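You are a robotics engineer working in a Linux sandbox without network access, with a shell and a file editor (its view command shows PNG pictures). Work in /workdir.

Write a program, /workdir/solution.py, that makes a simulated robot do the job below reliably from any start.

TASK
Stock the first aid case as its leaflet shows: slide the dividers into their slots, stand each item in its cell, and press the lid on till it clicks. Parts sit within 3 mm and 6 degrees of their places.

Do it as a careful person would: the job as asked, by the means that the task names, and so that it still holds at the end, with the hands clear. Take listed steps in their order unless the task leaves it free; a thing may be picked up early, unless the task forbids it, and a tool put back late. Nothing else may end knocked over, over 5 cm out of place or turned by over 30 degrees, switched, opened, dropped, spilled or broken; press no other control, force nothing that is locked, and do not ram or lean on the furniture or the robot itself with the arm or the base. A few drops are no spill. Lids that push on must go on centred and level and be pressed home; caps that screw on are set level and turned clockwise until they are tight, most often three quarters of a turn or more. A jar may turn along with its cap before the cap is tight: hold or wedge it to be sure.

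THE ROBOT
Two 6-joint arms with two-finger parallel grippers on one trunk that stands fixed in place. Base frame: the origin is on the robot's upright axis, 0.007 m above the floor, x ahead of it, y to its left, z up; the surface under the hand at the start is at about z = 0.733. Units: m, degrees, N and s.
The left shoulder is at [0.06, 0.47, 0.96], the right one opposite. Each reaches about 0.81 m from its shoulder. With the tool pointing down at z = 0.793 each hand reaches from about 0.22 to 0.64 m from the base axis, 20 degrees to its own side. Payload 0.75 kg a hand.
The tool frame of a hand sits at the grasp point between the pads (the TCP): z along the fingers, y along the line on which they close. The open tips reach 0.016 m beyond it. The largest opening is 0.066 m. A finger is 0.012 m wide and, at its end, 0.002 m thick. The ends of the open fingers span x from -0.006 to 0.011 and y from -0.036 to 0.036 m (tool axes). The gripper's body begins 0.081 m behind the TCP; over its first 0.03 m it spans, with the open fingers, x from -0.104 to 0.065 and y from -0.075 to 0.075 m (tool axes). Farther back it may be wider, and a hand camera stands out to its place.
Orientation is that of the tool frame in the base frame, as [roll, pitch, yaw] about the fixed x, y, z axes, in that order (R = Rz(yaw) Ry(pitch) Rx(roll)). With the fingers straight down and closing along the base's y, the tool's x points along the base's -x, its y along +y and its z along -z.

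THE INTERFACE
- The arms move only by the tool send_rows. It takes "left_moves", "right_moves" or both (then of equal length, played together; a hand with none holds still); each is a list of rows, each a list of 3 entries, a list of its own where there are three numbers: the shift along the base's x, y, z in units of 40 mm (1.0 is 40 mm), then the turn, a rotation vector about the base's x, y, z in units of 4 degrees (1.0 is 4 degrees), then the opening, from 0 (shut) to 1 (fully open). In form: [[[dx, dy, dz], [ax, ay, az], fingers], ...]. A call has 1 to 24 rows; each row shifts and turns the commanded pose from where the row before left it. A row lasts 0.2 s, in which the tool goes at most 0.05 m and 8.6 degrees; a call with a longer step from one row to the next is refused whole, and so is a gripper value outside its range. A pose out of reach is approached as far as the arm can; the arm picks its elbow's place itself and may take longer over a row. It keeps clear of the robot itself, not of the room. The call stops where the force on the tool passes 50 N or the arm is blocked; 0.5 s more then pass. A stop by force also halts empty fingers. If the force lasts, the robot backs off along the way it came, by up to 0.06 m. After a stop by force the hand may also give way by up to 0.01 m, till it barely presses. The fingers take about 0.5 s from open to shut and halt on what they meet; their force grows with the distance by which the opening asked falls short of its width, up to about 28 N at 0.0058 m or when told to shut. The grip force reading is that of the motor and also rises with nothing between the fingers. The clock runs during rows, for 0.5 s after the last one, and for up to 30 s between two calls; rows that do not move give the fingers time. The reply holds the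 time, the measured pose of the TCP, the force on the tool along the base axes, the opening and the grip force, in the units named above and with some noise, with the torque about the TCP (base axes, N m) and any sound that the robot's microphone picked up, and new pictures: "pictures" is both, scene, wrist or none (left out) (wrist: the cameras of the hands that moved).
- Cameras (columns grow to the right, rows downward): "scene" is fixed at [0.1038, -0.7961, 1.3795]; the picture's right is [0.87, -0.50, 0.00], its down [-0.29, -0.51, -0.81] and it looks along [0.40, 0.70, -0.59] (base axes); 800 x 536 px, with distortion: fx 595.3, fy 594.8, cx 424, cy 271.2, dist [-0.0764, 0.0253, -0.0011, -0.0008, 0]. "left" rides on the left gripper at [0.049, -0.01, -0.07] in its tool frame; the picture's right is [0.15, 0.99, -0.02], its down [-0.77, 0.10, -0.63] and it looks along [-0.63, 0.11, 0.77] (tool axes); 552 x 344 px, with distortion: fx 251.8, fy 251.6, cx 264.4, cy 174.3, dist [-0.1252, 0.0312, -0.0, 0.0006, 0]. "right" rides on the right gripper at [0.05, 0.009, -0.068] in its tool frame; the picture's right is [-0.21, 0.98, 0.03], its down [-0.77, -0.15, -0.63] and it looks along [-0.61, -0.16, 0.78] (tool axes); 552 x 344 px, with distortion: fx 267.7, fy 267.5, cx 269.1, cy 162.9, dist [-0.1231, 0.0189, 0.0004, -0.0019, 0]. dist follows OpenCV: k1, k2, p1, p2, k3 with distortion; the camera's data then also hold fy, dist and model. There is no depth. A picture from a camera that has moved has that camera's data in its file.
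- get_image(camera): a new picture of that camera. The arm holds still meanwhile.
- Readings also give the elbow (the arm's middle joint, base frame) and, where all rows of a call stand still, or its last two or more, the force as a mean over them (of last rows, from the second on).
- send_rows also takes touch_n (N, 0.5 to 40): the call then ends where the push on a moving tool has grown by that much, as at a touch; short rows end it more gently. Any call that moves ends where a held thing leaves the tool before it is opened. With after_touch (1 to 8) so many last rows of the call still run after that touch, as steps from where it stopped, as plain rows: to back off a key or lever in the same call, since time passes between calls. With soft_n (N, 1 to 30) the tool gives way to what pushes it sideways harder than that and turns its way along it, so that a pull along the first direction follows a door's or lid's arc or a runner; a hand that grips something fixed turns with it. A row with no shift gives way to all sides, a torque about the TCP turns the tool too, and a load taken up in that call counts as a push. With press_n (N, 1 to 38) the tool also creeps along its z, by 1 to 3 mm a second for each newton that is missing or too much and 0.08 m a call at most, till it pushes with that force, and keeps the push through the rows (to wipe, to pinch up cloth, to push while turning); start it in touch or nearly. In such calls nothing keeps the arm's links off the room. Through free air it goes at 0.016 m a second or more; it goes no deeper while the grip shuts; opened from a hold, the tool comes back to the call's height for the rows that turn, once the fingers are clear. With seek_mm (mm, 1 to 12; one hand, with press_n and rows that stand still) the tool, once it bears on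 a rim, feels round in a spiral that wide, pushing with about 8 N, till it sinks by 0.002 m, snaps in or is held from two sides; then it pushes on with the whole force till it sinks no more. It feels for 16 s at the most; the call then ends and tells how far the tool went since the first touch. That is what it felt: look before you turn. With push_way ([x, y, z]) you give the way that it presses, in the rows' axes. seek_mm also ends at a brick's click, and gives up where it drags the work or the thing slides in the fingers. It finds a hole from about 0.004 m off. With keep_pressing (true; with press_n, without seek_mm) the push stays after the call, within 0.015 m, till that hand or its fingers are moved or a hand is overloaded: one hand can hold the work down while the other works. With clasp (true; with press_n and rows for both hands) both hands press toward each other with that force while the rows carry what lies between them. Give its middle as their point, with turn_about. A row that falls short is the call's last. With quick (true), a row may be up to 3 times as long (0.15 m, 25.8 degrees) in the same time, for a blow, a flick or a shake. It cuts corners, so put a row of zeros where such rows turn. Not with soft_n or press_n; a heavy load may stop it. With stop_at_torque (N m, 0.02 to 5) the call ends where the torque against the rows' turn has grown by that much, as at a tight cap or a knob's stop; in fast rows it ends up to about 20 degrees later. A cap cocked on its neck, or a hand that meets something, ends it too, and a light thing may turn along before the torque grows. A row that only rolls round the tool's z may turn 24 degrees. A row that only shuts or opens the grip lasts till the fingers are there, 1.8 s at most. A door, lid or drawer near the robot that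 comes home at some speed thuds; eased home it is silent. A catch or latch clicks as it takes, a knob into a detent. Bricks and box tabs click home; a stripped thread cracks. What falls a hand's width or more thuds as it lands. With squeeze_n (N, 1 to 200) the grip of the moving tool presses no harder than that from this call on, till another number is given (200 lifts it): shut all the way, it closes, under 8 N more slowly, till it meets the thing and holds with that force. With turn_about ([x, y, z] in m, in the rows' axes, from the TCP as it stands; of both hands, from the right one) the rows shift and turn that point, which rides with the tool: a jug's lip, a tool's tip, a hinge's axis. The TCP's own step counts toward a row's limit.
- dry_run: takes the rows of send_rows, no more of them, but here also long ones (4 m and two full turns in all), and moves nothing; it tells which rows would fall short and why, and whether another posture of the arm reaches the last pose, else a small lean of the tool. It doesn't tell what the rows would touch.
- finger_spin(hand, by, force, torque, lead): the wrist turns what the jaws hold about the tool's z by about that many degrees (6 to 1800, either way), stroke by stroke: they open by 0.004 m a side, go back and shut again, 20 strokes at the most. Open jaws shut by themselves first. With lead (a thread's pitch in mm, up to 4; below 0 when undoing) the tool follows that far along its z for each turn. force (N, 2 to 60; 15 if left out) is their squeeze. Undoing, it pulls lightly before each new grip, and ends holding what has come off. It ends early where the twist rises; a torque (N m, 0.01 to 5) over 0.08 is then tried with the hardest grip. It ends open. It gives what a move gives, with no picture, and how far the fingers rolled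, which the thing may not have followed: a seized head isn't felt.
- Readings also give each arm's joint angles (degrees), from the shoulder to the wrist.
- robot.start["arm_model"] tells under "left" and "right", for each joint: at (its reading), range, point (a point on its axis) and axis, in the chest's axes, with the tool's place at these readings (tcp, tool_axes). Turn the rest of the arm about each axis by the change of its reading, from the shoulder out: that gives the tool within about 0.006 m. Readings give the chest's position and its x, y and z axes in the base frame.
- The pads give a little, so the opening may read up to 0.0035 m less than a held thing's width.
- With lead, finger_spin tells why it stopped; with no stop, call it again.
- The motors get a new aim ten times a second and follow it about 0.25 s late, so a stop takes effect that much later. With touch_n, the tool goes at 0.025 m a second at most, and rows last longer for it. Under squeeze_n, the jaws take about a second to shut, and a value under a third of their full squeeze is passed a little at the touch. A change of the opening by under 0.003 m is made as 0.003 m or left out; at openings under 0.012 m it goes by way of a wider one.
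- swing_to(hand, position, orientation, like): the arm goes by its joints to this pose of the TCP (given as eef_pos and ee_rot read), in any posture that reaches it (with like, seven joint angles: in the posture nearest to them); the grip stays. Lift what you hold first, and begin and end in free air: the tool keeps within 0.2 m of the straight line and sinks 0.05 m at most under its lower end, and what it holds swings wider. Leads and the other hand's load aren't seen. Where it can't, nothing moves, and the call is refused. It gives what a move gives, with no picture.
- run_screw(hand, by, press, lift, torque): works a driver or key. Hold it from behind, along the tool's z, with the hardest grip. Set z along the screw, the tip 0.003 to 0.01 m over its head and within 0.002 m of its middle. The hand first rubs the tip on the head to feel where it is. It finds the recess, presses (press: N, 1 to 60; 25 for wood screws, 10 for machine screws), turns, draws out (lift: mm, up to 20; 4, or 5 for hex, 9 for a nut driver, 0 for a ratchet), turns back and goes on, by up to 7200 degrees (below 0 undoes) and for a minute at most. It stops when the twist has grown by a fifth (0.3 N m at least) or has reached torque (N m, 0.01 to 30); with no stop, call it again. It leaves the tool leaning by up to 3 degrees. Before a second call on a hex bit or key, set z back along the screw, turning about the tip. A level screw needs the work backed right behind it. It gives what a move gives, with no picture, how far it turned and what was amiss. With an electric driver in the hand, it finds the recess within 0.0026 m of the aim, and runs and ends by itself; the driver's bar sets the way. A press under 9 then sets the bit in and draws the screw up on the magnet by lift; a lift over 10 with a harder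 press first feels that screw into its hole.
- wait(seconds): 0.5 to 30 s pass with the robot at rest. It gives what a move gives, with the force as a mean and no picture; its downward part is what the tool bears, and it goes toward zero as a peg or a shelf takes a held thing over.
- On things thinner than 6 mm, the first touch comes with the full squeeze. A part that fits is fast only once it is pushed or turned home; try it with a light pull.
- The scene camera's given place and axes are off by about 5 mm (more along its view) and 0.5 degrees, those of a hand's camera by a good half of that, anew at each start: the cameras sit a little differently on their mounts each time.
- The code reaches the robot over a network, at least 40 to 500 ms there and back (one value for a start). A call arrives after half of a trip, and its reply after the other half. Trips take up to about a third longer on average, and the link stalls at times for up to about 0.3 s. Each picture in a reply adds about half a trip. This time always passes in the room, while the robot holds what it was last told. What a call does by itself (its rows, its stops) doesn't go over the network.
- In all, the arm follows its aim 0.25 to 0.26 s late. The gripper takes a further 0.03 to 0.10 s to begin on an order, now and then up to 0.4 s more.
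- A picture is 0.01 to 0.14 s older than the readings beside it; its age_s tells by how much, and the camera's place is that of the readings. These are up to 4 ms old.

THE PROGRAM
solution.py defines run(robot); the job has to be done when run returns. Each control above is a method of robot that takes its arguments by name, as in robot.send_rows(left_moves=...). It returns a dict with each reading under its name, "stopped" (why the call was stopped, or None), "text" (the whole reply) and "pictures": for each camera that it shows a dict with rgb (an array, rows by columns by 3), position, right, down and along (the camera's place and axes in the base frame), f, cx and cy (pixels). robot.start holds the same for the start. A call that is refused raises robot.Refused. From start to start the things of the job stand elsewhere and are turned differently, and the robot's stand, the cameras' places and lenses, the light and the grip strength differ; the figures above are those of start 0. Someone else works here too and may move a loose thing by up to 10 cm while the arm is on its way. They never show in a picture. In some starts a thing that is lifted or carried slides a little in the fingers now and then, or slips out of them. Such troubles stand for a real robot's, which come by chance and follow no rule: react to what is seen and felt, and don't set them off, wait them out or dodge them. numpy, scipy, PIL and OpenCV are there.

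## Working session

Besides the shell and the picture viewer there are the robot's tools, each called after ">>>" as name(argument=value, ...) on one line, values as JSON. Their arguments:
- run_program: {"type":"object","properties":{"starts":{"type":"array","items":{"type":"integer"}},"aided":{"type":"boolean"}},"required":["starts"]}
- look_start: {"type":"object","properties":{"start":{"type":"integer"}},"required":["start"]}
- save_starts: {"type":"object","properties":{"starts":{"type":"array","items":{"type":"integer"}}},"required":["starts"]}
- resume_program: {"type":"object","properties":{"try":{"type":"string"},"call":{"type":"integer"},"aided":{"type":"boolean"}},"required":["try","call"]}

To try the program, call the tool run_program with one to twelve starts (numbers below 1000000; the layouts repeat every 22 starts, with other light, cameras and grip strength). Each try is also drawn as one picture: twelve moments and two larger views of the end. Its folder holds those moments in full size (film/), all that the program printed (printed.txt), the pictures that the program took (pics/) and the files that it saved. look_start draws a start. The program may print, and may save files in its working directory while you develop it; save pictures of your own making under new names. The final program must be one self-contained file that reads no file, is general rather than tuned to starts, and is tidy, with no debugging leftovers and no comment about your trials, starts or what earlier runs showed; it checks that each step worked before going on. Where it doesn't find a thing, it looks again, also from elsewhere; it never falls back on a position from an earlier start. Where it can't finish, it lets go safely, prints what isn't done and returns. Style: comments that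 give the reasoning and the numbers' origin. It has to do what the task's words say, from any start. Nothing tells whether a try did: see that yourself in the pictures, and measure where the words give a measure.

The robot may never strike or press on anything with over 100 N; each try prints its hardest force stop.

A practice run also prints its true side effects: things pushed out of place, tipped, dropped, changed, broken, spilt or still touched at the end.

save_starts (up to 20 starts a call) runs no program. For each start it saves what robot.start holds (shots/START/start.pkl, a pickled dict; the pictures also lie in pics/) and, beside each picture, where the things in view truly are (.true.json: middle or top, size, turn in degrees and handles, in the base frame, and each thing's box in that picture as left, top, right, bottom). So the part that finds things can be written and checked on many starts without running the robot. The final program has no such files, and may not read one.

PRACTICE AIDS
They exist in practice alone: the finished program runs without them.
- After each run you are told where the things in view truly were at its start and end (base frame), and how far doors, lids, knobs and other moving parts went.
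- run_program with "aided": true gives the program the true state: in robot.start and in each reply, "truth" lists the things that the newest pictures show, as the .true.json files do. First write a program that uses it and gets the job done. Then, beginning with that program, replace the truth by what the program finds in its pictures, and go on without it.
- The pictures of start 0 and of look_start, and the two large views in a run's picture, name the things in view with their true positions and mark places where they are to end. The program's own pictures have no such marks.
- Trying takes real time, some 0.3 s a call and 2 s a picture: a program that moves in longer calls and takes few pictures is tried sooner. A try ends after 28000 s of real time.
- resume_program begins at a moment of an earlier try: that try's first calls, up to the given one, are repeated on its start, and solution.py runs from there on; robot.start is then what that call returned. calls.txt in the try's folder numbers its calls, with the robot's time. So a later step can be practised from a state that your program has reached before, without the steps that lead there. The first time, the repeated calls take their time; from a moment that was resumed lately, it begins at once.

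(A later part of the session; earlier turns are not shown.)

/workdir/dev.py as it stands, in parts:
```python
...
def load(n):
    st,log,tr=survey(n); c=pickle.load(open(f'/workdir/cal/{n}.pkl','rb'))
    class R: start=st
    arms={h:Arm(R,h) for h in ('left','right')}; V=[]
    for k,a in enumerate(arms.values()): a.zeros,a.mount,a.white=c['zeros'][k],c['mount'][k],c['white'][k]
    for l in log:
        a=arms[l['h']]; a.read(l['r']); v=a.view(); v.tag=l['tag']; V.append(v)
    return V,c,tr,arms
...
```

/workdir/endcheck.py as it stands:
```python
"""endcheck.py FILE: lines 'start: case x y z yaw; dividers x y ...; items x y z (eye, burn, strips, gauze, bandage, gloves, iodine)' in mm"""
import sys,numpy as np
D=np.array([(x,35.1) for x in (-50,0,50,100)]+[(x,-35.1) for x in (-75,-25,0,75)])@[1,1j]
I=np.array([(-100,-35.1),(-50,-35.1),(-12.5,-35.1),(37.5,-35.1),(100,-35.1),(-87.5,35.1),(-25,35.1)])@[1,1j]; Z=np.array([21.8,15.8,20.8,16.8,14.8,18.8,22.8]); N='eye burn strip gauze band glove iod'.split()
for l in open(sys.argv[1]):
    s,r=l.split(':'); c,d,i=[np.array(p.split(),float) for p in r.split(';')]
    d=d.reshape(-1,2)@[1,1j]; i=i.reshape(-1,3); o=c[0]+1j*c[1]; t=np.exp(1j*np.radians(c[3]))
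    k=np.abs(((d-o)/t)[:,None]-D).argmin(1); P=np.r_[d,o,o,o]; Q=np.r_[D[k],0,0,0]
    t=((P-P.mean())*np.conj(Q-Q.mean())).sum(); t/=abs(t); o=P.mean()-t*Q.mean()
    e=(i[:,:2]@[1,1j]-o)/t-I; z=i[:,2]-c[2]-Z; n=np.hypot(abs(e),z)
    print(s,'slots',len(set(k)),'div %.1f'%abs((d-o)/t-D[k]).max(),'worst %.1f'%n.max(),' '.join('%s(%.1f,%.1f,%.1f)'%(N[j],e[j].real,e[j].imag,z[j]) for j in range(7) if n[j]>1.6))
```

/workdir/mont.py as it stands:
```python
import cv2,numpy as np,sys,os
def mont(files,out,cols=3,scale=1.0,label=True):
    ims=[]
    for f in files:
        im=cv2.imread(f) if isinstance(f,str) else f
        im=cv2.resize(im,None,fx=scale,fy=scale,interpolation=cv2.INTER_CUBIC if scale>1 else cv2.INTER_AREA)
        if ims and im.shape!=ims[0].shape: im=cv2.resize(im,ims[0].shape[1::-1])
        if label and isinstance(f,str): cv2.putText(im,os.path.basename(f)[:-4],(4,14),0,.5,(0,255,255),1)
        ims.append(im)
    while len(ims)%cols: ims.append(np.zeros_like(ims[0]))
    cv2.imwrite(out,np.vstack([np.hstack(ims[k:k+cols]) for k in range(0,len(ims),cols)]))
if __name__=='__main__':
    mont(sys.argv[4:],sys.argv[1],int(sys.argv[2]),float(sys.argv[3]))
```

>>> run_program(starts=[264,265,266,267,268,269,270,271,272,273,275,276])

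```text
start 264: the program ran to its end; ended at 2024 s after 684 calls; force stops 0; side effects: none; picture: runs/083_start264/film.png
truly, at the start (base frame, m): first aid case middle [0.492, 0.014, 0.751], turned -85.0 degrees; case divider middle [0.328, -0.207, 0.759], turned -82.0 degrees; case divider middle [0.338, -0.269, 0.759], turned 93.0 degrees; case divider middle [0.34, -0.345, 0.759], turned 95.0 degrees; case divider middle [0.345, -0.409, 0.759], turned -87.0 degrees; case divider middle [0.397, -0.212, 0.759], turned 95.0 degrees; case divider middle [0.409, -0.285, 0.759], turned 99.0 degrees; case divider middle [0.382, -0.326, 0.759], turned 91.0 degrees; case divider middle [0.413, -0.404, 0.759], turned 95.0 degrees; eye wash bottle middle [0.325, 0.208, 0.77], turned -135.0 degrees; burn gel jar middle [0.336, 0.39, 0.764], turned 94.0 degrees; bandage strip box middle [0.482, 0.225, 0.769], turned -83.0 degrees; gauze pad box middle [0.456, 0.418, 0.765], turned -165.0 degrees; elastic bandage middle [0.407, 0.246, 0.764]; exam glove box middle [0.476, 0.319, 0.767], turned 62.0 degrees; iodine bottle middle [0.388, 0.347, 0.771], turned -101.0 degrees
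truly, at the end (base frame, m): first aid case middle [0.413, -0.001, 0.751], turned -27.0 degrees; case divider middle [0.384, 0.053, 0.761], turned -27.0 degrees; case divider middle [0.474, 0.008, 0.761], turned 153.0 degrees; case divider middle [0.519, -0.015, 0.761], turned 153.0 degrees; case divider middle [0.428, 0.03, 0.761], turned 153.0 degrees; case divider middle [0.375, -0.021, 0.761], turned 153.0 degrees; case divider middle [0.397, -0.032, 0.761], turned 153.0 degrees; case divider middle [0.33, 0.002, 0.761], turned 153.0 degrees; eye wash bottle middle [0.308, 0.011, 0.773], turned -44.0 degrees; burn gel jar middle [0.353, -0.012, 0.767], turned 94.0 degrees; bandage strip box middle [0.387, -0.027, 0.772], turned -27.0 degrees; gauze pad box middle [0.432, -0.049, 0.768], turned -27.0 degrees; elastic bandage middle [0.485, -0.078, 0.766]; exam glove box middle [0.35, 0.07, 0.77], turned -27.0 degrees; iodine bottle middle [0.407, 0.042, 0.774], turned -53.0 degrees; cotton ball jar middle [0.452, 0.019, 0.767], turned 57.0 degrees
Trying again, as the eye wash bottle has slipped from the fingers.
Trying again, as the alcohol wipe box has shifted in its cell.
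Trying again, as the alcohol wipe box has shifted in its cell.
Trying again, as the alcohol wipe box has shifted in its cell.
Trying again, as the alcohol wipe box has shifted in its cell.
Trying again, as the alcohol wipe box has shifted in its cell.
Trying again, as the alcohol wipe box has shifted in its cell.
Not done, as the alcohol wipe box would not go into its place. Still to be put in place: alcohol wipe box, lid.

start 265: the program ran to its end; ended at 1611 s after 618 calls; force stops 0; side effects: none; picture: runs/083_start265/film.png
truly, at the start (base frame, m): first aid case middle [0.57, 0.122, 0.762], turned -92.0 degrees; case divider middle [0.451, -0.14, 0.77], turned 96.0 degrees; case divider middle [0.449, -0.166, 0.77], turned 86.0 degrees; case divider middle [0.461, -0.231, 0.77], turned 91.0 degrees; case divider middle [0.454, -0.275, 0.77], turned 107.0 degrees; case divider middle [0.497, -0.115, 0.77], turned 76.0 degrees; case divider middle [0.525, -0.19, 0.77], turned 96.0 degrees; case divider middle [0.517, -0.25, 0.77], turned 99.0 degrees; case divider middle [0.509, -0.313, 0.77], turned 77.0 degrees; eye wash bottle middle [0.414, 0.307, 0.782], turned 93.0 degrees; burn gel jar middle [0.464, 0.512, 0.776], turned 8.0 degrees; bandage strip box middle [0.59, 0.335, 0.781], turned 110.0 degrees; gauze pad box middle [0.579, 0.403, 0.777], turned -169.0 degrees; elastic bandage middle [0.48, 0.444, 0.775]; exam glove box middle [0.551, 0.527, 0.779], turned 168.0 degrees; iodine bottle middle [0.483, 0.375, 0.783], turned 132.0 degrees
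truly, at the end (base frame, m): first aid case middle [0.459, 0.04, 0.762], turned 7.0 degrees; case divider middle [0.463, 0.005, 0.772], turned -173.0 degrees; case divider middle [0.538, 0.016, 0.772], turned -173.0 degrees; case divider middle [0.404, 0.068, 0.772], turned -173.0 degrees; case divider middle [0.439, 0.002, 0.772], turned -173.0 degrees; case divider middle [0.504, 0.081, 0.772], turned -173.0 degrees; case divider middle [0.454, 0.075, 0.772], turned -173.0 degrees; case divider middle [0.389, -0.004, 0.772], turned -173.0 degrees; case divider middle [0.553, 0.088, 0.772], turned -173.0 degrees; eye wash bottle middle [0.363, -0.008, 0.784], turned 99.0 degrees; burn gel jar middle [0.413, -0.001, 0.778], turned -16.0 degrees; bandage strip box middle [0.449, 0.003, 0.783], turned 8.0 degrees; gauze pad box middle [0.5, 0.01, 0.779], turned -172.0 degrees; elastic bandage middle [0.563, 0.017, 0.775]; exam glove box middle [0.367, 0.065, 0.781], turned -174.0 degrees; iodine bottle middle [0.43, 0.073, 0.785], turned 136.0 degrees
Trying again, as the elastic bandage is not where it was.
Trying again, as the bandage strip box has shifted in its cell.
The case is stocked, its lid has clicked home, and the hands are clear.

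start 266: the program ran to its end; ended at 1309 s after 515 calls; force stops 0; side effects: none; picture: runs/083_start266/film.png
truly, at the start (base frame, m): first aid case middle [0.566, 0.146, 0.768], turned -77.0 degrees; case divider middle [0.454, -0.133, 0.776], turned 89.0 degrees; case divider middle [0.454, -0.171, 0.776], turned 95.0 degrees; case divider middle [0.488, -0.215, 0.776], turned 114.0 degrees; case divider middle [0.516, -0.286, 0.776], turned 108.0 degrees; case divider middle [0.518, -0.094, 0.776], turned -72.0 degrees; case divider middle [0.531, -0.154, 0.776], turned 90.0 degrees; case divider middle [0.553, -0.203, 0.776], turned 112.0 degrees; case divider middle [0.574, -0.303, 0.776], turned 122.0 degrees; eye wash bottle middle [0.41, 0.566, 0.787], turned 116.0 degrees; burn gel jar middle [0.331, 0.521, 0.781], turned 116.0 degrees; bandage strip box middle [0.518, 0.387, 0.786], turned -88.0 degrees; gauze pad box middle [0.475, 0.563, 0.782], turned -104.0 degrees; elastic bandage middle [0.41, 0.472, 0.78]; exam glove box middle [0.51, 0.474, 0.784], turned -51.0 degrees; iodine bottle middle [0.347, 0.458, 0.788], turned 177.0 degrees
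truly, at the end (base frame, m): first aid case middle [0.447, 0.04, 0.768], turned 10.0 degrees; case divider middle [0.392, 0.066, 0.778], turned -170.0 degrees; case divider middle [0.49, 0.082, 0.778], turned -170.0 degrees; case divider middle [0.453, 0.005, 0.778], turned -170.0 degrees; case divider middle [0.527, 0.018, 0.778], turned -170.0 degrees; case divider middle [0.54, 0.091, 0.778], turned 10.0 degrees; case divider middle [0.441, 0.074, 0.778], turned -170.0 degrees; case divider middle [0.379, -0.008, 0.778], turned -170.0 degrees; case divider middle [0.428, 0.001, 0.778], turned -170.0 degrees; eye wash bottle middle [0.354, -0.012, 0.79], turned 110.0 degrees; burn gel jar middle [0.404, -0.003, 0.784], turned 86.0 degrees; bandage strip box middle [0.442, 0.003, 0.789], turned -170.0 degrees; gauze pad box middle [0.49, 0.012, 0.785], turned 10.0 degrees; elastic bandage middle [0.551, 0.022, 0.783]; exam glove box middle [0.354, 0.059, 0.787], turned 10.0 degrees; iodine bottle middle [0.417, 0.069, 0.791], turned -126.0 degrees
The case is stocked, its lid has clicked home, and the hands are clear.

start 267: the program ran to its end; ended at 1393 s after 502 calls; force stops 0; side effects: none; picture: runs/083_start267/film.png
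truly, at the start (base frame, m): first aid case middle [0.529, -0.022, 0.752], turned -96.0 degrees; case divider middle [0.317, -0.186, 0.76], turned -114.0 degrees; case divider middle [0.324, -0.26, 0.76], turned 84.0 degrees; case divider middle [0.288, -0.316, 0.76], turned 72.0 degrees; case divider middle [0.288, -0.412, 0.76], turned 90.0 degrees; case divider middle [0.385, -0.241, 0.76], turned 64.0 degrees; case divider middle [0.362, -0.296, 0.76], turned 86.0 degrees; case divider middle [0.356, -0.323, 0.76], turned 82.0 degrees; case divider middle [0.349, -0.429, 0.76], turned 84.0 degrees; eye wash bottle middle [0.484, 0.331, 0.772], turned 137.0 degrees; burn gel jar middle [0.498, 0.217, 0.766], turned 123.0 degrees; bandage strip box middle [0.452, 0.187, 0.771], turned -98.0 degrees; gauze pad box middle [0.585, 0.349, 0.767], turned -8.0 degrees; elastic bandage middle [0.419, 0.377, 0.765]; exam glove box middle [0.58, 0.273, 0.769], turned -51.0 degrees; iodine bottle middle [0.52, 0.397, 0.773], turned 93.0 degrees
truly, at the end (base frame, m): first aid case middle [0.356, 0.018, 0.752], turned 83.0 degrees; case divider middle [0.387, -0.01, 0.762], turned 83.0 degrees; case divider middle [0.381, -0.06, 0.762], turned -97.0 degrees; case divider middle [0.322, 0.023, 0.762], turned -97.0 degrees; case divider middle [0.334, 0.122, 0.762], turned 83.0 degrees; case divider middle [0.328, 0.073, 0.762], turned -97.0 degrees; case divider middle [0.391, 0.015, 0.762], turned -97.0 degrees; case divider middle [0.4, 0.088, 0.762], turned -97.0 degrees; case divider middle [0.316, -0.027, 0.762], turned -97.0 degrees; eye wash bottle middle [0.38, -0.086, 0.774], turned 131.0 degrees; burn gel jar middle [0.384, -0.035, 0.768], turned 163.0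 degrees; bandage strip box middle [0.39, 0.002, 0.773], turned -97.0 degrees; gauze pad box middle [0.395, 0.051, 0.769], turned -97.0 degrees; elastic bandage middle [0.403, 0.112, 0.767]; exam glove box middle [0.311, -0.064, 0.771], turned -97.0 degrees; iodine bottle middle [0.317, -0.003, 0.775], turned 14.0 degrees
Trying again, as the eye wash bottle is not where it was.
The case is stocked, its lid has clicked home, and the hands are clear.

start 268: the program ran to its end; ended at 1241 s after 476 calls; force stops 0; side effects: none; picture: runs/083_start268/film.png
truly, at the start (base frame, m): first aid case middle [0.492, 0.048, 0.764], turned -75.0 degrees; case divider middle [0.397, -0.181, 0.772], turned 87.0 degrees; case divider middle [0.369, -0.236, 0.772], turned -96.0 degrees; case divider middle [0.37, -0.272, 0.772], turned 71.0 degrees; case divider middle [0.363, -0.333, 0.772], turned 96.0 degrees; case divider middle [0.457, -0.173, 0.772], turned 80.0 degrees; case divider middle [0.452, -0.217, 0.772], turned 74.0 degrees; case divider middle [0.426, -0.272, 0.772], turned 68.0 degrees; case divider middle [0.417, -0.386, 0.772], turned 76.0 degrees; eye wash bottle middle [0.466, 0.287, 0.784], turned 102.0 degrees; burn gel jar middle [0.35, 0.239, 0.778], turned 106.0 degrees; bandage strip box middle [0.543, 0.254, 0.783], turned 86.0 degrees; gauze pad box middle [0.54, 0.354, 0.779], turned -75.0 degrees; elastic bandage middle [0.438, 0.432, 0.777]; exam glove box middle [0.52, 0.436, 0.781], turned 155.0 degrees; iodine bottle middle [0.469, 0.366, 0.785], turned 89.0 degrees
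truly, at the end (base frame, m): first aid case middle [0.436, 0.022, 0.764], turned -40.0 degrees; case divider middle [0.421, 0.081, 0.774], turned 140.0 degrees; case divider middle [0.471, -0.053, 0.774], turned -40.0 degrees; case divider middle [0.414, -0.004, 0.774], turned -40.0 degrees; case divider middle [0.394, 0.011, 0.774], turned 140.0 degrees; case divider middle [0.459, 0.048, 0.774], turned 140.0 degrees; case divider middle [0.497, 0.016, 0.774], turned 140.0 degrees; case divider middle [0.535, -0.016, 0.774], turned -40.0 degrees; case divider middle [0.357, 0.043, 0.774], turned 140.0 degrees; eye wash bottle middle [0.337, 0.059, 0.786], turned 60.0 degrees; burn gel jar middle [0.375, 0.027, 0.78], turned 94.0 degrees; bandage strip box middle [0.403, 0.004, 0.785], turned 140.0 degrees; gauze pad box middle [0.441, -0.03, 0.781], turned -40.0 degrees; elastic bandage middle [0.489, -0.07, 0.779]; exam glove box middle [0.392, 0.107, 0.783], turned 140.0 degrees; iodine bottle middle [0.44, 0.065, 0.787], turned 63.0 degrees
The case is stocked, its lid has clicked home, and the hands are clear.

start 269: the program ran to its end; ended at 1843 s after 654 calls; force stops 0; side effects: none; picture: runs/083_start269/film.png
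truly, at the start (base frame, m): first aid case middle [0.589, -0.019, 0.76], turned -103.0 degrees; case divider middle [0.376, -0.16, 0.768], turned 73.0 degrees; case divider middle [0.361, -0.253, 0.768], turned 67.0 degrees; case divider middle [0.327, -0.321, 0.768], turned 62.0 degrees; case divider middle [0.311, -0.34, 0.768], turned 66.0 degrees; case divider middle [0.454, -0.193, 0.768], turned 63.0 degrees; case divider middle [0.408, -0.237, 0.768], turned 87.0 degrees; case divider middle [0.417, -0.303, 0.768], turned 78.0 degrees; case divider middle [0.375, -0.369, 0.768], turned 80.0 degrees; eye wash bottle middle [0.527, 0.411, 0.78], turned 34.0 degrees; burn gel jar middle [0.516, 0.359, 0.774], turned -78.0 degrees; bandage strip box middle [0.57, 0.213, 0.779], turned 81.0 degrees; gauze pad box middle [0.662, 0.381, 0.775], turned 77.0 degrees; elastic bandage middle [0.488, 0.25, 0.773]; exam glove box middle [0.663, 0.299, 0.777], turned -18.0 degrees; iodine bottle middle [0.594, 0.437, 0.781], turned -174.0 degrees
truly, at the end (base frame, m): first aid case middle [0.457, -0.029, 0.76], turned 7.0 degrees; case divider middle [0.453, 0.006, 0.77], turned -173.0 degrees; case divider middle [0.551, 0.018, 0.77], turned -173.0 degrees; case divider middle [0.461, -0.064, 0.77], turned -173.0 degrees; case divider middle [0.535, -0.054, 0.77], turned -173.0 degrees; case divider middle [0.403, -0.001, 0.77], turned -173.0 degrees; case divider middle [0.387, -0.073, 0.77], turned -173.0 degrees; case divider middle [0.502, 0.012, 0.77], turned -173.0 degrees; case divider middle [0.436, -0.067, 0.77], turned -173.0 degrees; eye wash bottle middle [0.361, -0.077, 0.782], turned 84.0 degrees; burn gel jar middle [0.412, -0.071, 0.776],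 turned -42.0 degrees; bandage strip box middle [0.449, -0.065, 0.781], turned 7.0 degrees; gauze pad box middle [0.498, -0.058, 0.777], turned 7.0 degrees; elastic bandage middle [0.56, -0.051, 0.775]; exam glove box middle [0.364, -0.004, 0.779], turned 7.0 degrees; iodine bottle middle [0.429, 0.003, 0.783], turned 175.0 degrees
Trying again, as the alcohol wipe box is not where it was.
Trying again, as the alcohol wipe box is not where it was.
Trying again, as the cotton ball jar has shifted in its cell.
The case is stocked, its lid has clicked home, and the hands are clear.

start 270: the program ran to its end; ended at 1164 s after 467 calls; force stops 0; side effects: none; picture: runs/083_start270/film.png
truly, at the start (base frame, m): first aid case middle [0.481, 0.113, 0.76], turned -85.0 degrees; case divider middle [0.287, -0.081, 0.768], turned 71.0 degrees; case divider middle [0.282, -0.163, 0.768], turned 89.0 degrees; case divider middle [0.281, -0.243, 0.768], turned 98.0 degrees; case divider middle [0.28, -0.291, 0.768], turned 89.0 degrees; case divider middle [0.343, -0.122, 0.768], turned 88.0 degrees; case divider middle [0.327, -0.149, 0.768], turned 83.0 degrees; case divider middle [0.354, -0.242, 0.768], turned 91.0 degrees; case divider middle [0.345, -0.279, 0.768], turned 98.0 degrees; eye wash bottle middle [0.311, 0.333, 0.78], turned 130.0 degrees; burn gel jar middle [0.402, 0.531, 0.774], turned 97.0 degrees; bandage strip box middle [0.416, 0.316, 0.779], turned 78.0 degrees; gauze pad box middle [0.478, 0.524, 0.775], turned -95.0 degrees; elastic bandage middle [0.328, 0.416, 0.774]; exam glove box middle [0.478, 0.402, 0.777], turned -177.0 degrees; iodine bottle middle [0.337, 0.528, 0.781], turned -128.0 degrees
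truly, at the end (base frame, m): first aid case middle [0.359, 0.046, 0.76], turned -9.0 degrees; case divider middle [0.314, 0.087, 0.77], turned -8.0 degrees; case divider middle [0.364, 0.08, 0.77], turned 171.0 degrees; case divider middle [0.413, 0.073, 0.77], turned -9.0 degrees; case divider middle [0.328, 0.015, 0.77], turned 171.0 degrees; case divider middle [0.353, 0.011, 0.77], turned 171.0 degrees; case divider middle [0.427, 0.0, 0.77], turned 171.0 degrees; case divider middle [0.462, 0.065, 0.77], turned 171.0 degrees; case divider middle [0.279, 0.023, 0.77], turned 171.0 degrees; eye wash bottle middle [0.255, 0.025, 0.782], turned 121.0 degrees; burn gel jar middle [0.304, 0.017, 0.776], turned 58.0 degrees; bandage strip box middle [0.339, 0.013, 0.781], turned 172.0 degrees; gauze pad box middle [0.389, 0.006, 0.777], turned 171.0 degrees; elastic bandage middle [0.451, -0.003, 0.775]; exam glove box middle [0.276, 0.094, 0.779], turned 171.0 degrees; iodine bottle middle [0.34, 0.083, 0.783], turned -150.0 degrees
The case is stocked, its lid has clicked home, and the hands are clear.

start 271: the program ran to its end; ended at 1294 s after 502 calls; force stops 0; side effects: none; picture: runs/083_start271/film.png
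truly, at the start (base frame, m): first aid case middle [0.486, 0.11, 0.757], turned -78.0 degrees; case divider middle [0.34, -0.137, 0.765], turned 98.0 degrees; case divider middle [0.349, -0.2, 0.765], turned 98.0 degrees; case divider middle [0.366, -0.248, 0.765], turned 110.0 degrees; case divider middle [0.363, -0.35, 0.765], turned 80.0 degrees; case divider middle [0.412, -0.116, 0.765], turned 92.0 degrees; case divider middle [0.419, -0.173, 0.765], turned -90.0 degrees; case divider middle [0.422, -0.263, 0.765], turned 96.0 degrees; case divider middle [0.442, -0.302, 0.765], turned -87.0 degrees; eye wash bottle middle [0.294, 0.307, 0.777], turned 8.0 degrees; burn gel jar middle [0.276, 0.503, 0.771], turned 50.0 degrees; bandage strip box middle [0.48, 0.311, 0.776], turned 105.0 degrees; gauze pad box middle [0.461, 0.381, 0.772], turned -157.0 degrees; elastic bandage middle [0.303, 0.398, 0.77]; exam glove box middle [0.45, 0.499, 0.774], turned 61.0 degrees; iodine bottle middle [0.357, 0.515, 0.778], turned -106.0 degrees
truly, at the end (base frame, m): first aid case middle [0.393, 0.04, 0.757], turned 13.0 degrees; case divider middle [0.433, 0.086, 0.767], turned -167.0 degrees; case divider middle [0.482, 0.097, 0.767], turned -167.0 degrees; case divider middle [0.328, -0.011, 0.767], turned -167.0 degrees; case divider middle [0.336, 0.063, 0.767], turned -167.0 degrees; case divider middle [0.385, 0.074, 0.767], turned 13.0 degrees; case divider middle [0.4, 0.006, 0.767], turned -167.0 degrees; case divider middle [0.376, 0.0, 0.767], turned 13.0 degrees; eye wash bottle middle [0.304, -0.017, 0.779], turned 20.0 degrees; burn gel jar middle [0.351, -0.006, 0.773], turned -132.0 degrees; bandage strip box middle [0.387, 0.002, 0.778],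 turned -167.0 degrees; gauze pad box middle [0.438, 0.014, 0.774], turned 13.0 degrees; elastic bandage middle [0.497, 0.029, 0.772]; exam glove box middle [0.298, 0.054, 0.776], turned 13.0 degrees; iodine bottle middle [0.36, 0.069, 0.78], turned -122.0 degrees; cotton ball jar middle [0.41, 0.08, 0.773], turned 108.0 degrees
Trying again, as the cold spray can is not where it was.
The case is stocked, its lid has clicked home, and the hands are clear.

start 272: the program ran to its end; ended at 1965 s after 640 calls; force stops 0; side effects: none; picture: runs/083_start272/film.png
truly, at the start (base frame, m): first aid case middle [0.535, -0.004, 0.76], turned -99.0 degrees; case divider middle [0.342, -0.148, 0.767], turned 73.0 degrees; case divider middle [0.31, -0.232, 0.767], turned 87.0 degrees; case divider middle [0.297, -0.268, 0.767], turned 71.0 degrees; case divider middle [0.279, -0.34, 0.767], turned 73.0 degrees; case divider middle [0.401, -0.178, 0.767], turned 73.0 degrees; case divider middle [0.377, -0.211, 0.767], turned 91.0 degrees; case divider middle [0.376, -0.291, 0.767], turned 78.0 degrees; case divider middle [0.345, -0.37, 0.767], turned 71.0 degrees; eye wash bottle middle [0.495, 0.322, 0.779], turned -68.0 degrees; burn gel jar middle [0.572, 0.334, 0.773], turned -15.0 degrees; bandage strip box middle [0.522, 0.228, 0.778], turned 82.0 degrees; gauze pad box middle [0.638, 0.297, 0.774], turned 174.0 degrees; elastic bandage middle [0.505, 0.412, 0.773]; exam glove box middle [0.649, 0.386, 0.776], turned 89.0 degrees; iodine bottle middle [0.556, 0.275, 0.78], turned -50.0 degrees
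truly, at the end (base frame, m): first aid case middle [0.42, 0.03, 0.76], turned 62.0 degrees; case divider middle [0.365, 0.002, 0.769], turned -118.0 degrees; case divider middle [0.439, -0.007, 0.769], turned -118.0 degrees; case divider middle [0.486, 0.08, 0.769], turned -118.0 degrees; case divider middle [0.436, 0.135, 0.769], turned 62.0 degrees; case divider middle [0.39, 0.047, 0.769], turned -118.0 degrees; case divider middle [0.413, 0.091, 0.769], turned -118.0 degrees; case divider middle [0.417, -0.052, 0.769], turned -117.0 degrees; case divider middle [0.452, 0.014, 0.769], turned -118.0 degrees; eye wash bottle middle [0.405, -0.075, 0.781], turned -167.0 degrees; burn gel jar middle [0.429, -0.031, 0.775], turned -95.0 degrees; bandage strip box middle [0.446, 0.005, 0.78], turned 63.0 degrees; gauze pad box middle [0.469, 0.048, 0.776], turned 62.0 degrees; elastic bandage middle [0.497, 0.102, 0.774]; exam glove box middle [0.348, -0.032, 0.778], turned 62.0 degrees; iodine bottle middle [0.378, 0.024, 0.782], turned 175.0 degrees
Trying again, as the exam glove box has slipped from the fingers.
Trying again, as the alcohol wipe box has shifted in its cell.
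The case is stocked, its lid has clicked home, and the hands are clear.

start 273: the program ran to its end; ended at 1510 s after 547 calls; force stops 0; side effects: none; picture: runs/083_start273/film.png
truly, at the start (base frame, m): first aid case middle [0.557, -0.07, 0.765], turned -104.0 degrees; case divider middle [0.405, -0.236, 0.772], turned 75.0 degrees; case divider middle [0.348, -0.321, 0.772], turned 70.0 degrees; case divider middle [0.341, -0.349, 0.772], turned 68.0 degrees; case divider middle [0.303, -0.414, 0.772], turned 61.0 degrees; case divider middle [0.456, -0.293, 0.772], turned 72.0 degrees; case divider middle [0.402, -0.336, 0.772], turned 44.0 degrees; case divider middle [0.404, -0.379, 0.772], turned 59.0 degrees; case divider middle [0.38, -0.429, 0.772], turned 43.0 degrees; eye wash bottle middle [0.458, 0.302, 0.784], turned 55.0 degrees; burn gel jar middle [0.445, 0.247, 0.778], turned -148.0 degrees; bandage strip box middle [0.505, 0.123, 0.783], turned 70.0 degrees; gauze pad box middle [0.606, 0.223, 0.779], turned 157.0 degrees; elastic bandage middle [0.405, 0.17, 0.777]; exam glove box middle [0.599, 0.307, 0.781], turned 82.0 degrees; iodine bottle middle [0.485, 0.172, 0.785], turned -43.0 degrees
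truly, at the end (base frame, m): first aid case middle [0.426, -0.011, 0.765], turned -21.0 degrees; case divider middle [0.439, 0.021, 0.775], turned 159.0 degrees; case divider middle [0.414, -0.045, 0.774], turned 159.0 degrees; case divider middle [0.484, -0.072, 0.775], turned 159.0 degrees; case divider middle [0.391, -0.036, 0.775], turned 159.0 degrees; case divider middle [0.392, 0.039, 0.775], turned 159.0 degrees; case divider middle [0.532, -0.015, 0.774], turned 159.0 degrees; case divider middle [0.344, -0.017, 0.775], turned 159.0 degrees; case divider middle [0.486, 0.003, 0.775], turned 159.0 degrees; eye wash bottle middle [0.32, -0.009, 0.787], turned 110.0 degrees; burn gel jar middle [0.368, -0.027, 0.78], turned -170.0 degrees; bandage strip box middle [0.404, -0.04, 0.785], turned 159.0 degrees; gauze pad box middle [0.449, -0.057, 0.781], turned 159.0 degrees; elastic bandage middle [0.507, -0.079, 0.78]; exam glove box middle [0.358, 0.053, 0.783], turned 159.0 degrees; iodine bottle middle [0.416, 0.03, 0.787], turned -4.0 degrees
The case is stocked, its lid has clicked home, and the hands are clear.

start 275: the program ran to its end; ended at 1347 s after 535 calls; force stops 0; side effects: none; picture: runs/083_start275/film.png
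truly, at the start (base frame, m): first aid case middle [0.499, 0.023, 0.761], turned -94.0 degrees; case divider middle [0.305, -0.15, 0.768], turned 66.0 degrees; case divider middle [0.304, -0.202, 0.768], turned 86.0 degrees; case divider middle [0.268, -0.311, 0.768], turned 98.0 degrees; case divider middle [0.271, -0.351, 0.768], turned 81.0 degrees; case divider middle [0.353, -0.183, 0.768], turned 89.0 degrees; case divider middle [0.34, -0.251, 0.768], turned 97.0 degrees; case divider middle [0.349, -0.299, 0.768], turned 81.0 degrees; case divider middle [0.339, -0.345, 0.768], turned 89.0 degrees; eye wash bottle middle [0.492, 0.35, 0.781], turned -111.0 degrees; burn gel jar middle [0.421, 0.432, 0.775], turned -96.0 degrees; bandage strip box middle [0.543, 0.236, 0.78], turned 75.0 degrees; gauze pad box middle [0.554, 0.318, 0.776], turned 169.0 degrees; elastic bandage middle [0.393, 0.263, 0.774]; exam glove box middle [0.559, 0.394, 0.778], turned -88.0 degrees; iodine bottle middle [0.481, 0.411, 0.782], turned -114.0 degrees
truly, at the end (base frame, m): first aid case middle [0.384, 0.043, 0.761], turned 55.0 degrees; case divider middle [0.328, 0.021, 0.77], turned -124.0 degrees; case divider middle [0.356, 0.062, 0.77], turned -124.0 degrees; case divider middle [0.413, 0.145, 0.77], turned 56.0 degrees; case divider middle [0.4, 0.002, 0.77], turned -125.0 degrees; case divider middle [0.384, 0.104, 0.77], turned -124.0 degrees; case divider middle [0.371, -0.039, 0.77], turned -125.0 degrees; case divider middle [0.414, 0.023, 0.77], turned -125.0 degrees; case divider middle [0.456, 0.084, 0.77], turned -125.0 degrees; eye wash bottle middle [0.357, -0.059, 0.782], turned -174.0 degrees; burn gel jar middle [0.385, -0.018, 0.776], turned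 172.0 degrees; bandage strip box middle [0.408, 0.011, 0.781], turned 55.0 degrees; gauze pad box middle [0.437, 0.052, 0.777], turned 55.0 degrees; elastic bandage middle [0.471, 0.106, 0.775]; exam glove box middle [0.306, -0.009, 0.779], turned -125.0 degrees; iodine bottle middle [0.341, 0.042, 0.783], turned -178.0 degrees
Trying again, as the bandage strip box has shifted in its cell.
The case is stocked, its lid has clicked home, and the hands are clear.

start 276: the program ran to its end; ended at 2301 s after 587 calls; force stops 2, the hardest at 50 N; side effects: none; picture: runs/083_start276/film.png
truly, at the start (base frame, m): first aid case middle [0.533, 0.135, 0.767], turned -82.0 degrees; case divider middle [0.4, -0.086, 0.775], turned 91.0 degrees; case divider middle [0.4, -0.137, 0.775], turned 93.0 degrees; case divider middle [0.395, -0.205, 0.775], turned 96.0 degrees; case divider middle [0.393, -0.263, 0.775], turned 99.0 degrees; case divider middle [0.454, -0.073, 0.775], turned 87.0 degrees; case divider middle [0.477, -0.157, 0.775], turned 92.0 degrees; case divider middle [0.474, -0.237, 0.775], turned 72.0 degrees; case divider middle [0.456, -0.297, 0.775], turned 83.0 degrees; eye wash bottle middle [0.434, 0.376, 0.787], turned -127.0 degrees; burn gel jar middle [0.465, 0.523, 0.781], turned 114.0 degrees; bandage strip box middle [0.543, 0.363, 0.786], turned -102.0 degrees; gauze pad box middle [0.529, 0.544, 0.782], turned 144.0 degrees; elastic bandage middle [0.368, 0.33, 0.781]; exam glove box middle [0.526, 0.43, 0.784], turned 102.0 degrees; iodine bottle middle [0.433, 0.478, 0.788], turned 38.0 degrees
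truly, at the end (base frame, m): first aid case middle [0.432, 0.054, 0.767], turned 2.0 degrees; case divider middle [0.381, 0.088, 0.777], turned -178.0 degrees; case divider middle [0.481, 0.091, 0.777], turned -178.0 degrees; case divider middle [0.433, 0.02, 0.777], turned -178.0 degrees; case divider middle [0.508, 0.022, 0.777], turned -178.0 degrees; case divider middle [0.431, 0.09, 0.777], turned -178.0 degrees; case divider middle [0.531, 0.093, 0.777], turned -178.0 degrees; case divider middle [0.358, 0.017, 0.777], turned -178.0 degrees; case divider middle [0.408, 0.019, 0.777], turned -178.0 degrees; eye wash bottle middle [0.333, 0.015, 0.789], turned -140.0 degrees; burn gel jar middle [0.384, 0.018, 0.783], turned 54.0 degrees; bandage strip box middle [0.421, 0.018, 0.788], turned -179.0 degrees; gauze pad box middle [0.47, 0.019, 0.784], turned -178.0 degrees; elastic bandage middle [0.533, 0.02, 0.782]; exam glove box middle [0.34, 0.083, 0.788], turned -178.0 degrees; iodine bottle middle [0.406, 0.085, 0.79], turned -6.0 degrees
Trying again, as the lid has slipped from the fingers.
Trying again, as the elastic bandage has shifted in its cell.
Trying again, as no grip takes the elastic bandage to its place.
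Not done, as the elastic bandage is not to be found. Still to be put in place: elastic bandage, exam glove box, iodine bottle, cotton ball jar, cold spray can, alcohol wipe box, eye wash bottle, burn gel jar, bandage strip box, gauze pad box, lid.
```

```bash
cd /workdir && cat > e083.txt <<'EOF'
264: 413 -1 751 -27; 384 53 474 8 519 -15 428 30 375 -21 397 -32 330 2; 308 11 773 353 -12 767 387 -27 772 432 -49 768 485 -78 766 350 70 770 407 42 774
265: 459 40 762 7; 463 5 538 16 404 68 439 2 504 81 454 75 389 -4 553 88; 363 -8 784 413 -1 778 449 3 783 500 10 779 563 17 775 367 65 781 430 73 785
266: 447 40 768 10; 392 66 490 82 453 5 527 18 540 91 441 74 379 -8 428 1; 354 -12 790 404 -3 784 442 3 789 490 12 785 551 22 783 354 59 787 417 69 791
267: 356 18 752 83; 387 -10 381 -60 322 23 334 122 328 73 391 15 400 88 316 -27; 380 -86 774 384 -35 768 390 2 773 395 51 769 403 112 767 311 -64 771 317 -3 775
268: 436 22 764 -40; 421 81 471 -53 414 -4 394 11 459 48 497 16 535 -16 357 43; 337 59 786 375 27 780 403 4 785 441 -30 781 489 -70 779 392 107 783 440 65 787
269: 457 -29 760 7; 453 6 551 18 461 -64 535 -54 403 -1 387 -73 502 12 436 -67; 361 -77 782 412 -71 776 449 -65 781 498 -58 777 560 -51 775 364 -4 779 429 3 783
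270: 359 46 760 -9; 314 87 364 80 413 73 328 15 353 11 427 0 462 65 279 23; 255 25 782 304 17 776 339 13 781 389 6 777 451 -3 775 276 94 779 340 83 783
271: 393 40 757 13; 433 86 482 97 328 -11 336 63 385 74 400 6 376 0; 304 -17 779 351 -6 773 387 2 778 438 14 774 497 29 772 298 54 776 360 69 780
272: 420 30 759.5 62; 365 2 439 -7 486 80 436 135 390 47 413 91 417 -52 452 14; 405 -75 781 429 -31 775 446 5 780 469 48 776 497 102 774 348 -32 778 378 24 782
273: 426 -11 764.6 -21; 439 21 414 -45 484 -72 391 -36 392 39 532 -15 344 -17 486 3; 320 -9 787 368 -27 780 404 -40 785 449 -57 781 507 -79 780 358 53 783 416 30 787
275: 384 43 760.5 55; 328 21 356 62 413 145 400 2 384 104 371 -39 414 23 456 84; 357 -59 782 385 -18 776 408 11 781 437 52 777 471 106 775 306 -9 779 341 42 783
276: 432 54 767 2; 381 88 481 91 433 20 508 22 431 90 531 93 358 17 408 19; 333 15 789 384 18 783 421 18 788 470 19 784 533 20 782 340 83 788 406 85 790
EOF
python3 endcheck.py e083.txt; ls runs/083_start264/pics | tail -5; ls runs/083_start276/pics | wc -l;  ls runs/083_start276/pics | grep png | tail -90 | tr '\n' ' '
```

```text
264 slots 7 div 1.0 worst 2.4 eye(0.9,-1.7,0.2) burn(1.5,-1.9,0.2)
265 slots 8 div 0.8 worst 2.4 strip(-2.1,-0.4,0.2) band(0.2,-1.6,-1.8) glove(-0.2,1.8,0.2)
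266 slots 8 div 0.8 worst 1.4 
267 slots 8 div 1.1 worst 1.8 eye(-0.7,-1.7,0.2) iod(-1.3,1.0,0.2)
268 slots 8 div 1.0 worst 1.8 glove(-1.3,1.2,0.2)
269 slots 8 div 0.8 worst 2.0 glove(-1.4,1.3,0.2)
270 slots 8 div 1.1 worst 1.8 burn(0.6,-1.6,0.2) strip(-1.7,-0.2,0.2)
271 slots 7 div 0.7 worst 1.9 strip(-1.7,-0.7,0.2)
272 slots 8 div 1.3 worst 2.2 strip(2.1,0.5,-0.3)
273 slots 8 div 0.9 worst 2.0 strip(1.8,0.6,-0.4)
275 slots 8 div 0.7 worst 2.7 strip(-0.4,-2.1,-0.3) gauze(-0.1,-2.7,-0.3)
276 slots 8 div 0.6 worst 5.6 gauze(-0.6,-1.6,0.2) band(-0.1,-2.6,0.2) glove(-3.6,-3.7,2.2) iod(-0.0,-3.8,0.2)
742_left.png
743_left.json
743_left.png
744_left.json
744_left.png
490
494_left.png 498_left.png 502_left.png 504_left.png 505_left.png 506_left.png 508_left.png 517_left.png 518_left.png 519_left.png 521_left.png 526_left.png 527_left.png 532_left.png 536_left.png 537_left.png 538_left.png 539_left.png 542_right.png 544_right.png 558_right.png 559_right.png 560_right.png 564_left.png 565_left.png 566_left.png 567_left.png 568_left.png 569_left.png 570_left.png 571_left.png 573_left.png 574_left.png 576_right.png 577_right.png 578_right.png 581_left.png 582_left.png 583_left.png 584_left.png 585_left.png 586_left.png 587_left.png 589_left.png 590_left.png 592_right.png 593_right.png 594_right.png 595_right.png 597_right.png 598_right.png 599_right.png 600_right.png 601_right.png 603_left.png 604_left.png 605_left.png 607_left.png 608_left.png 609_left.png 610_left.png 611_left.png 612_left.png 615_right.png 616_right.png 617_right.png 619_left.png 620_left.png 621_left.png 622_left.png 623_left.png 624_left.png 625_left.png 627_left.png 628_left.png 629_left.png 630_left.png 631_left.png 633_right.png 634_right.png 635_right.png 636_right.png 638_right.png 639_right.png 641_left.png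 642_left.png 643_left.png 644_left.png 645_left.png 646_left.png 
```

View /workdir/runs/083_start276/film.png

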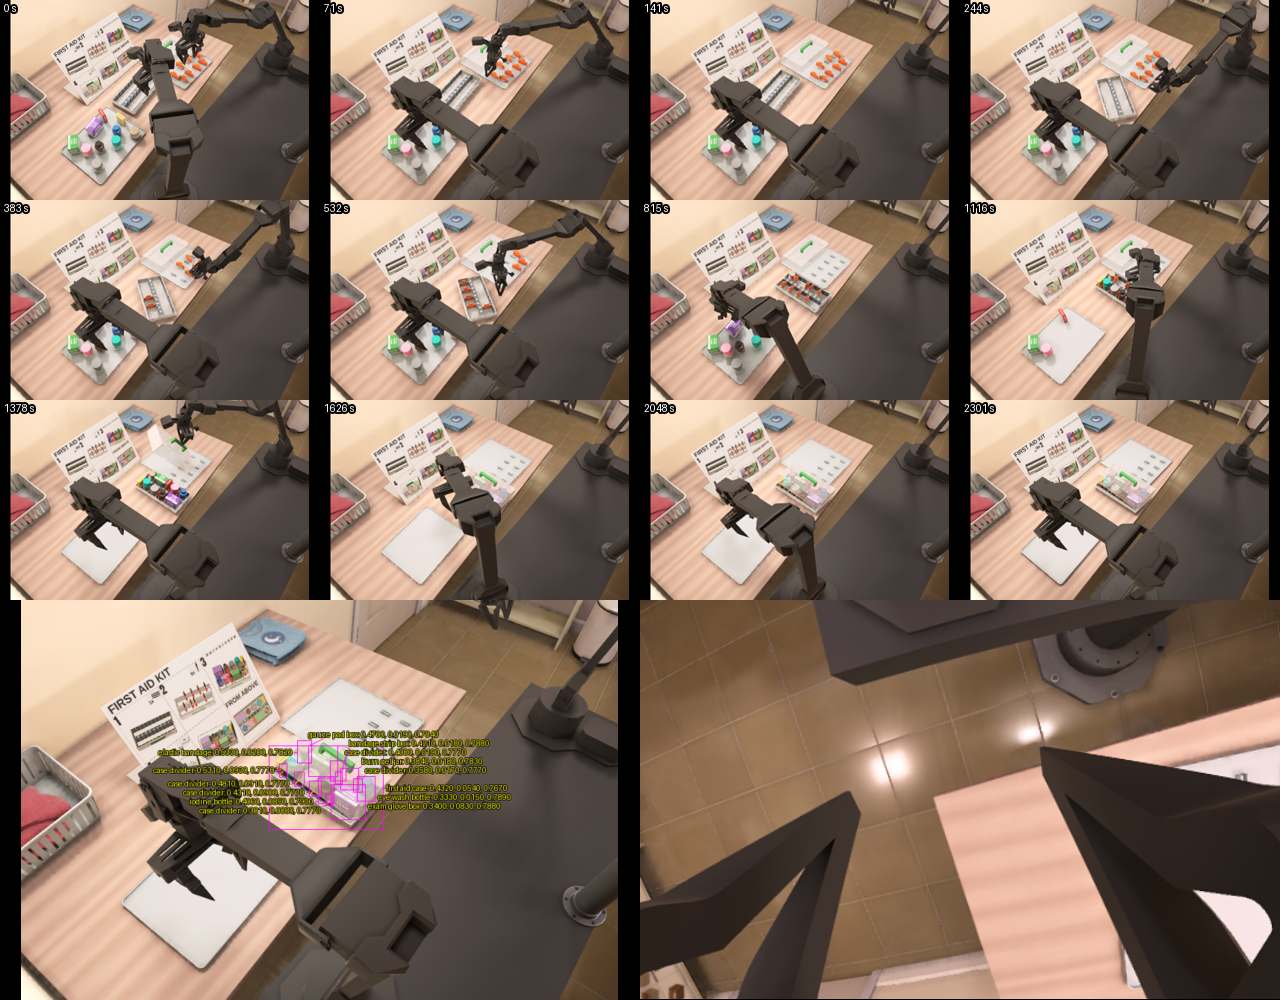

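```bash
cd /workdir && P=runs/083_start276/pics; python3 mont.py m.jpg 3 0.9 $P/542_right.png $P/544_right.png $P/558_right.png $P/559_right.png $P/560_right.png $P/564_left.png $P/565_left.png $P/576_right.png $P/577_right.png; python3 - <<'EOF'
import json
for n in ('539_left','542_right','544_right','558_right','559_right','560_right','564_left'):
    d=json.load(open(f'/workdir/runs/083_start276/pics/{n}.json')); print(n,{k:d[k] for k in d if k in('position','along','t','time','age_s')})
print(d.keys())
EOF
awk '$2>1330 && $2<1640' runs/083_start276/calls.txt | awk '{printf "%s:%s ", $1, $2}'
```

```text
539_left {'position': [0.4132, 0.1707, 1.0388], 'along': [0.1549, -0.4209, -0.8938], 'age_s': 0.017}
542_right {'position': [0.628, -0.2161, 0.9786], 'along': [-0.1107, 0.1946, -0.9746], 'age_s': 0.019}
544_right {'position': [0.607, -0.1934, 0.9399], 'along': [-0.11, 0.1746, -0.9784], 'age_s': 0.044}
558_right {'position': [0.3486, -0.0202, 1.0236], 'along': [0.306, 0.1607, -0.9384], 'age_s': 0.034}
559_right {'position': [0.4013, 0.0478, 1.0282], 'along': [0.2926, 0.0196, -0.956], 'age_s': 0.042}
560_right {'position': [0.4, 0.046, 1.0257], 'along': [0.2802, -0.02, -0.9598], 'age_s': 0.04}
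564_left {'position': [0.3641, 0.0884, 1.0352], 'along': [0.2791, -0.1124, -0.9536], 'age_s': 0.024}
dict_keys(['position', 'right', 'down', 'along', 'f', 'cx', 'cy', 'fy', 'dist', 'model', 'age_s'])
488:1332.8 489:1340.2 490:1345.9 491:1347.5 492:1349.4 493:1351.5 494:1353.5 495:1354.8 496:1355.8 497:1357.9 498:1359.0 499:1362.1 500:1365.1 501:1367.3 502:1369.6 503:1371.8 504:1377.9 505:1383.5 506:1385.1 507:1393.9 508:1397.6 509:1398.8 510:1404.5 511:1406.8 512:1412.1 513:1415.4 514:1418.9 515:1435.1 516:1438.3 517:1442.8 518:1448.7 519:1455.0 520:1458.3 521:1461.9 522:1495.9 523:1501.0 524:1503.9 525:1507.8 526:1541.6 527:1545.5 528:1548.8 529:1552.5 530:1586.2 531:1589.6 532:1593.0 533:1626.2 534:1629.5 535:1633.2 
```

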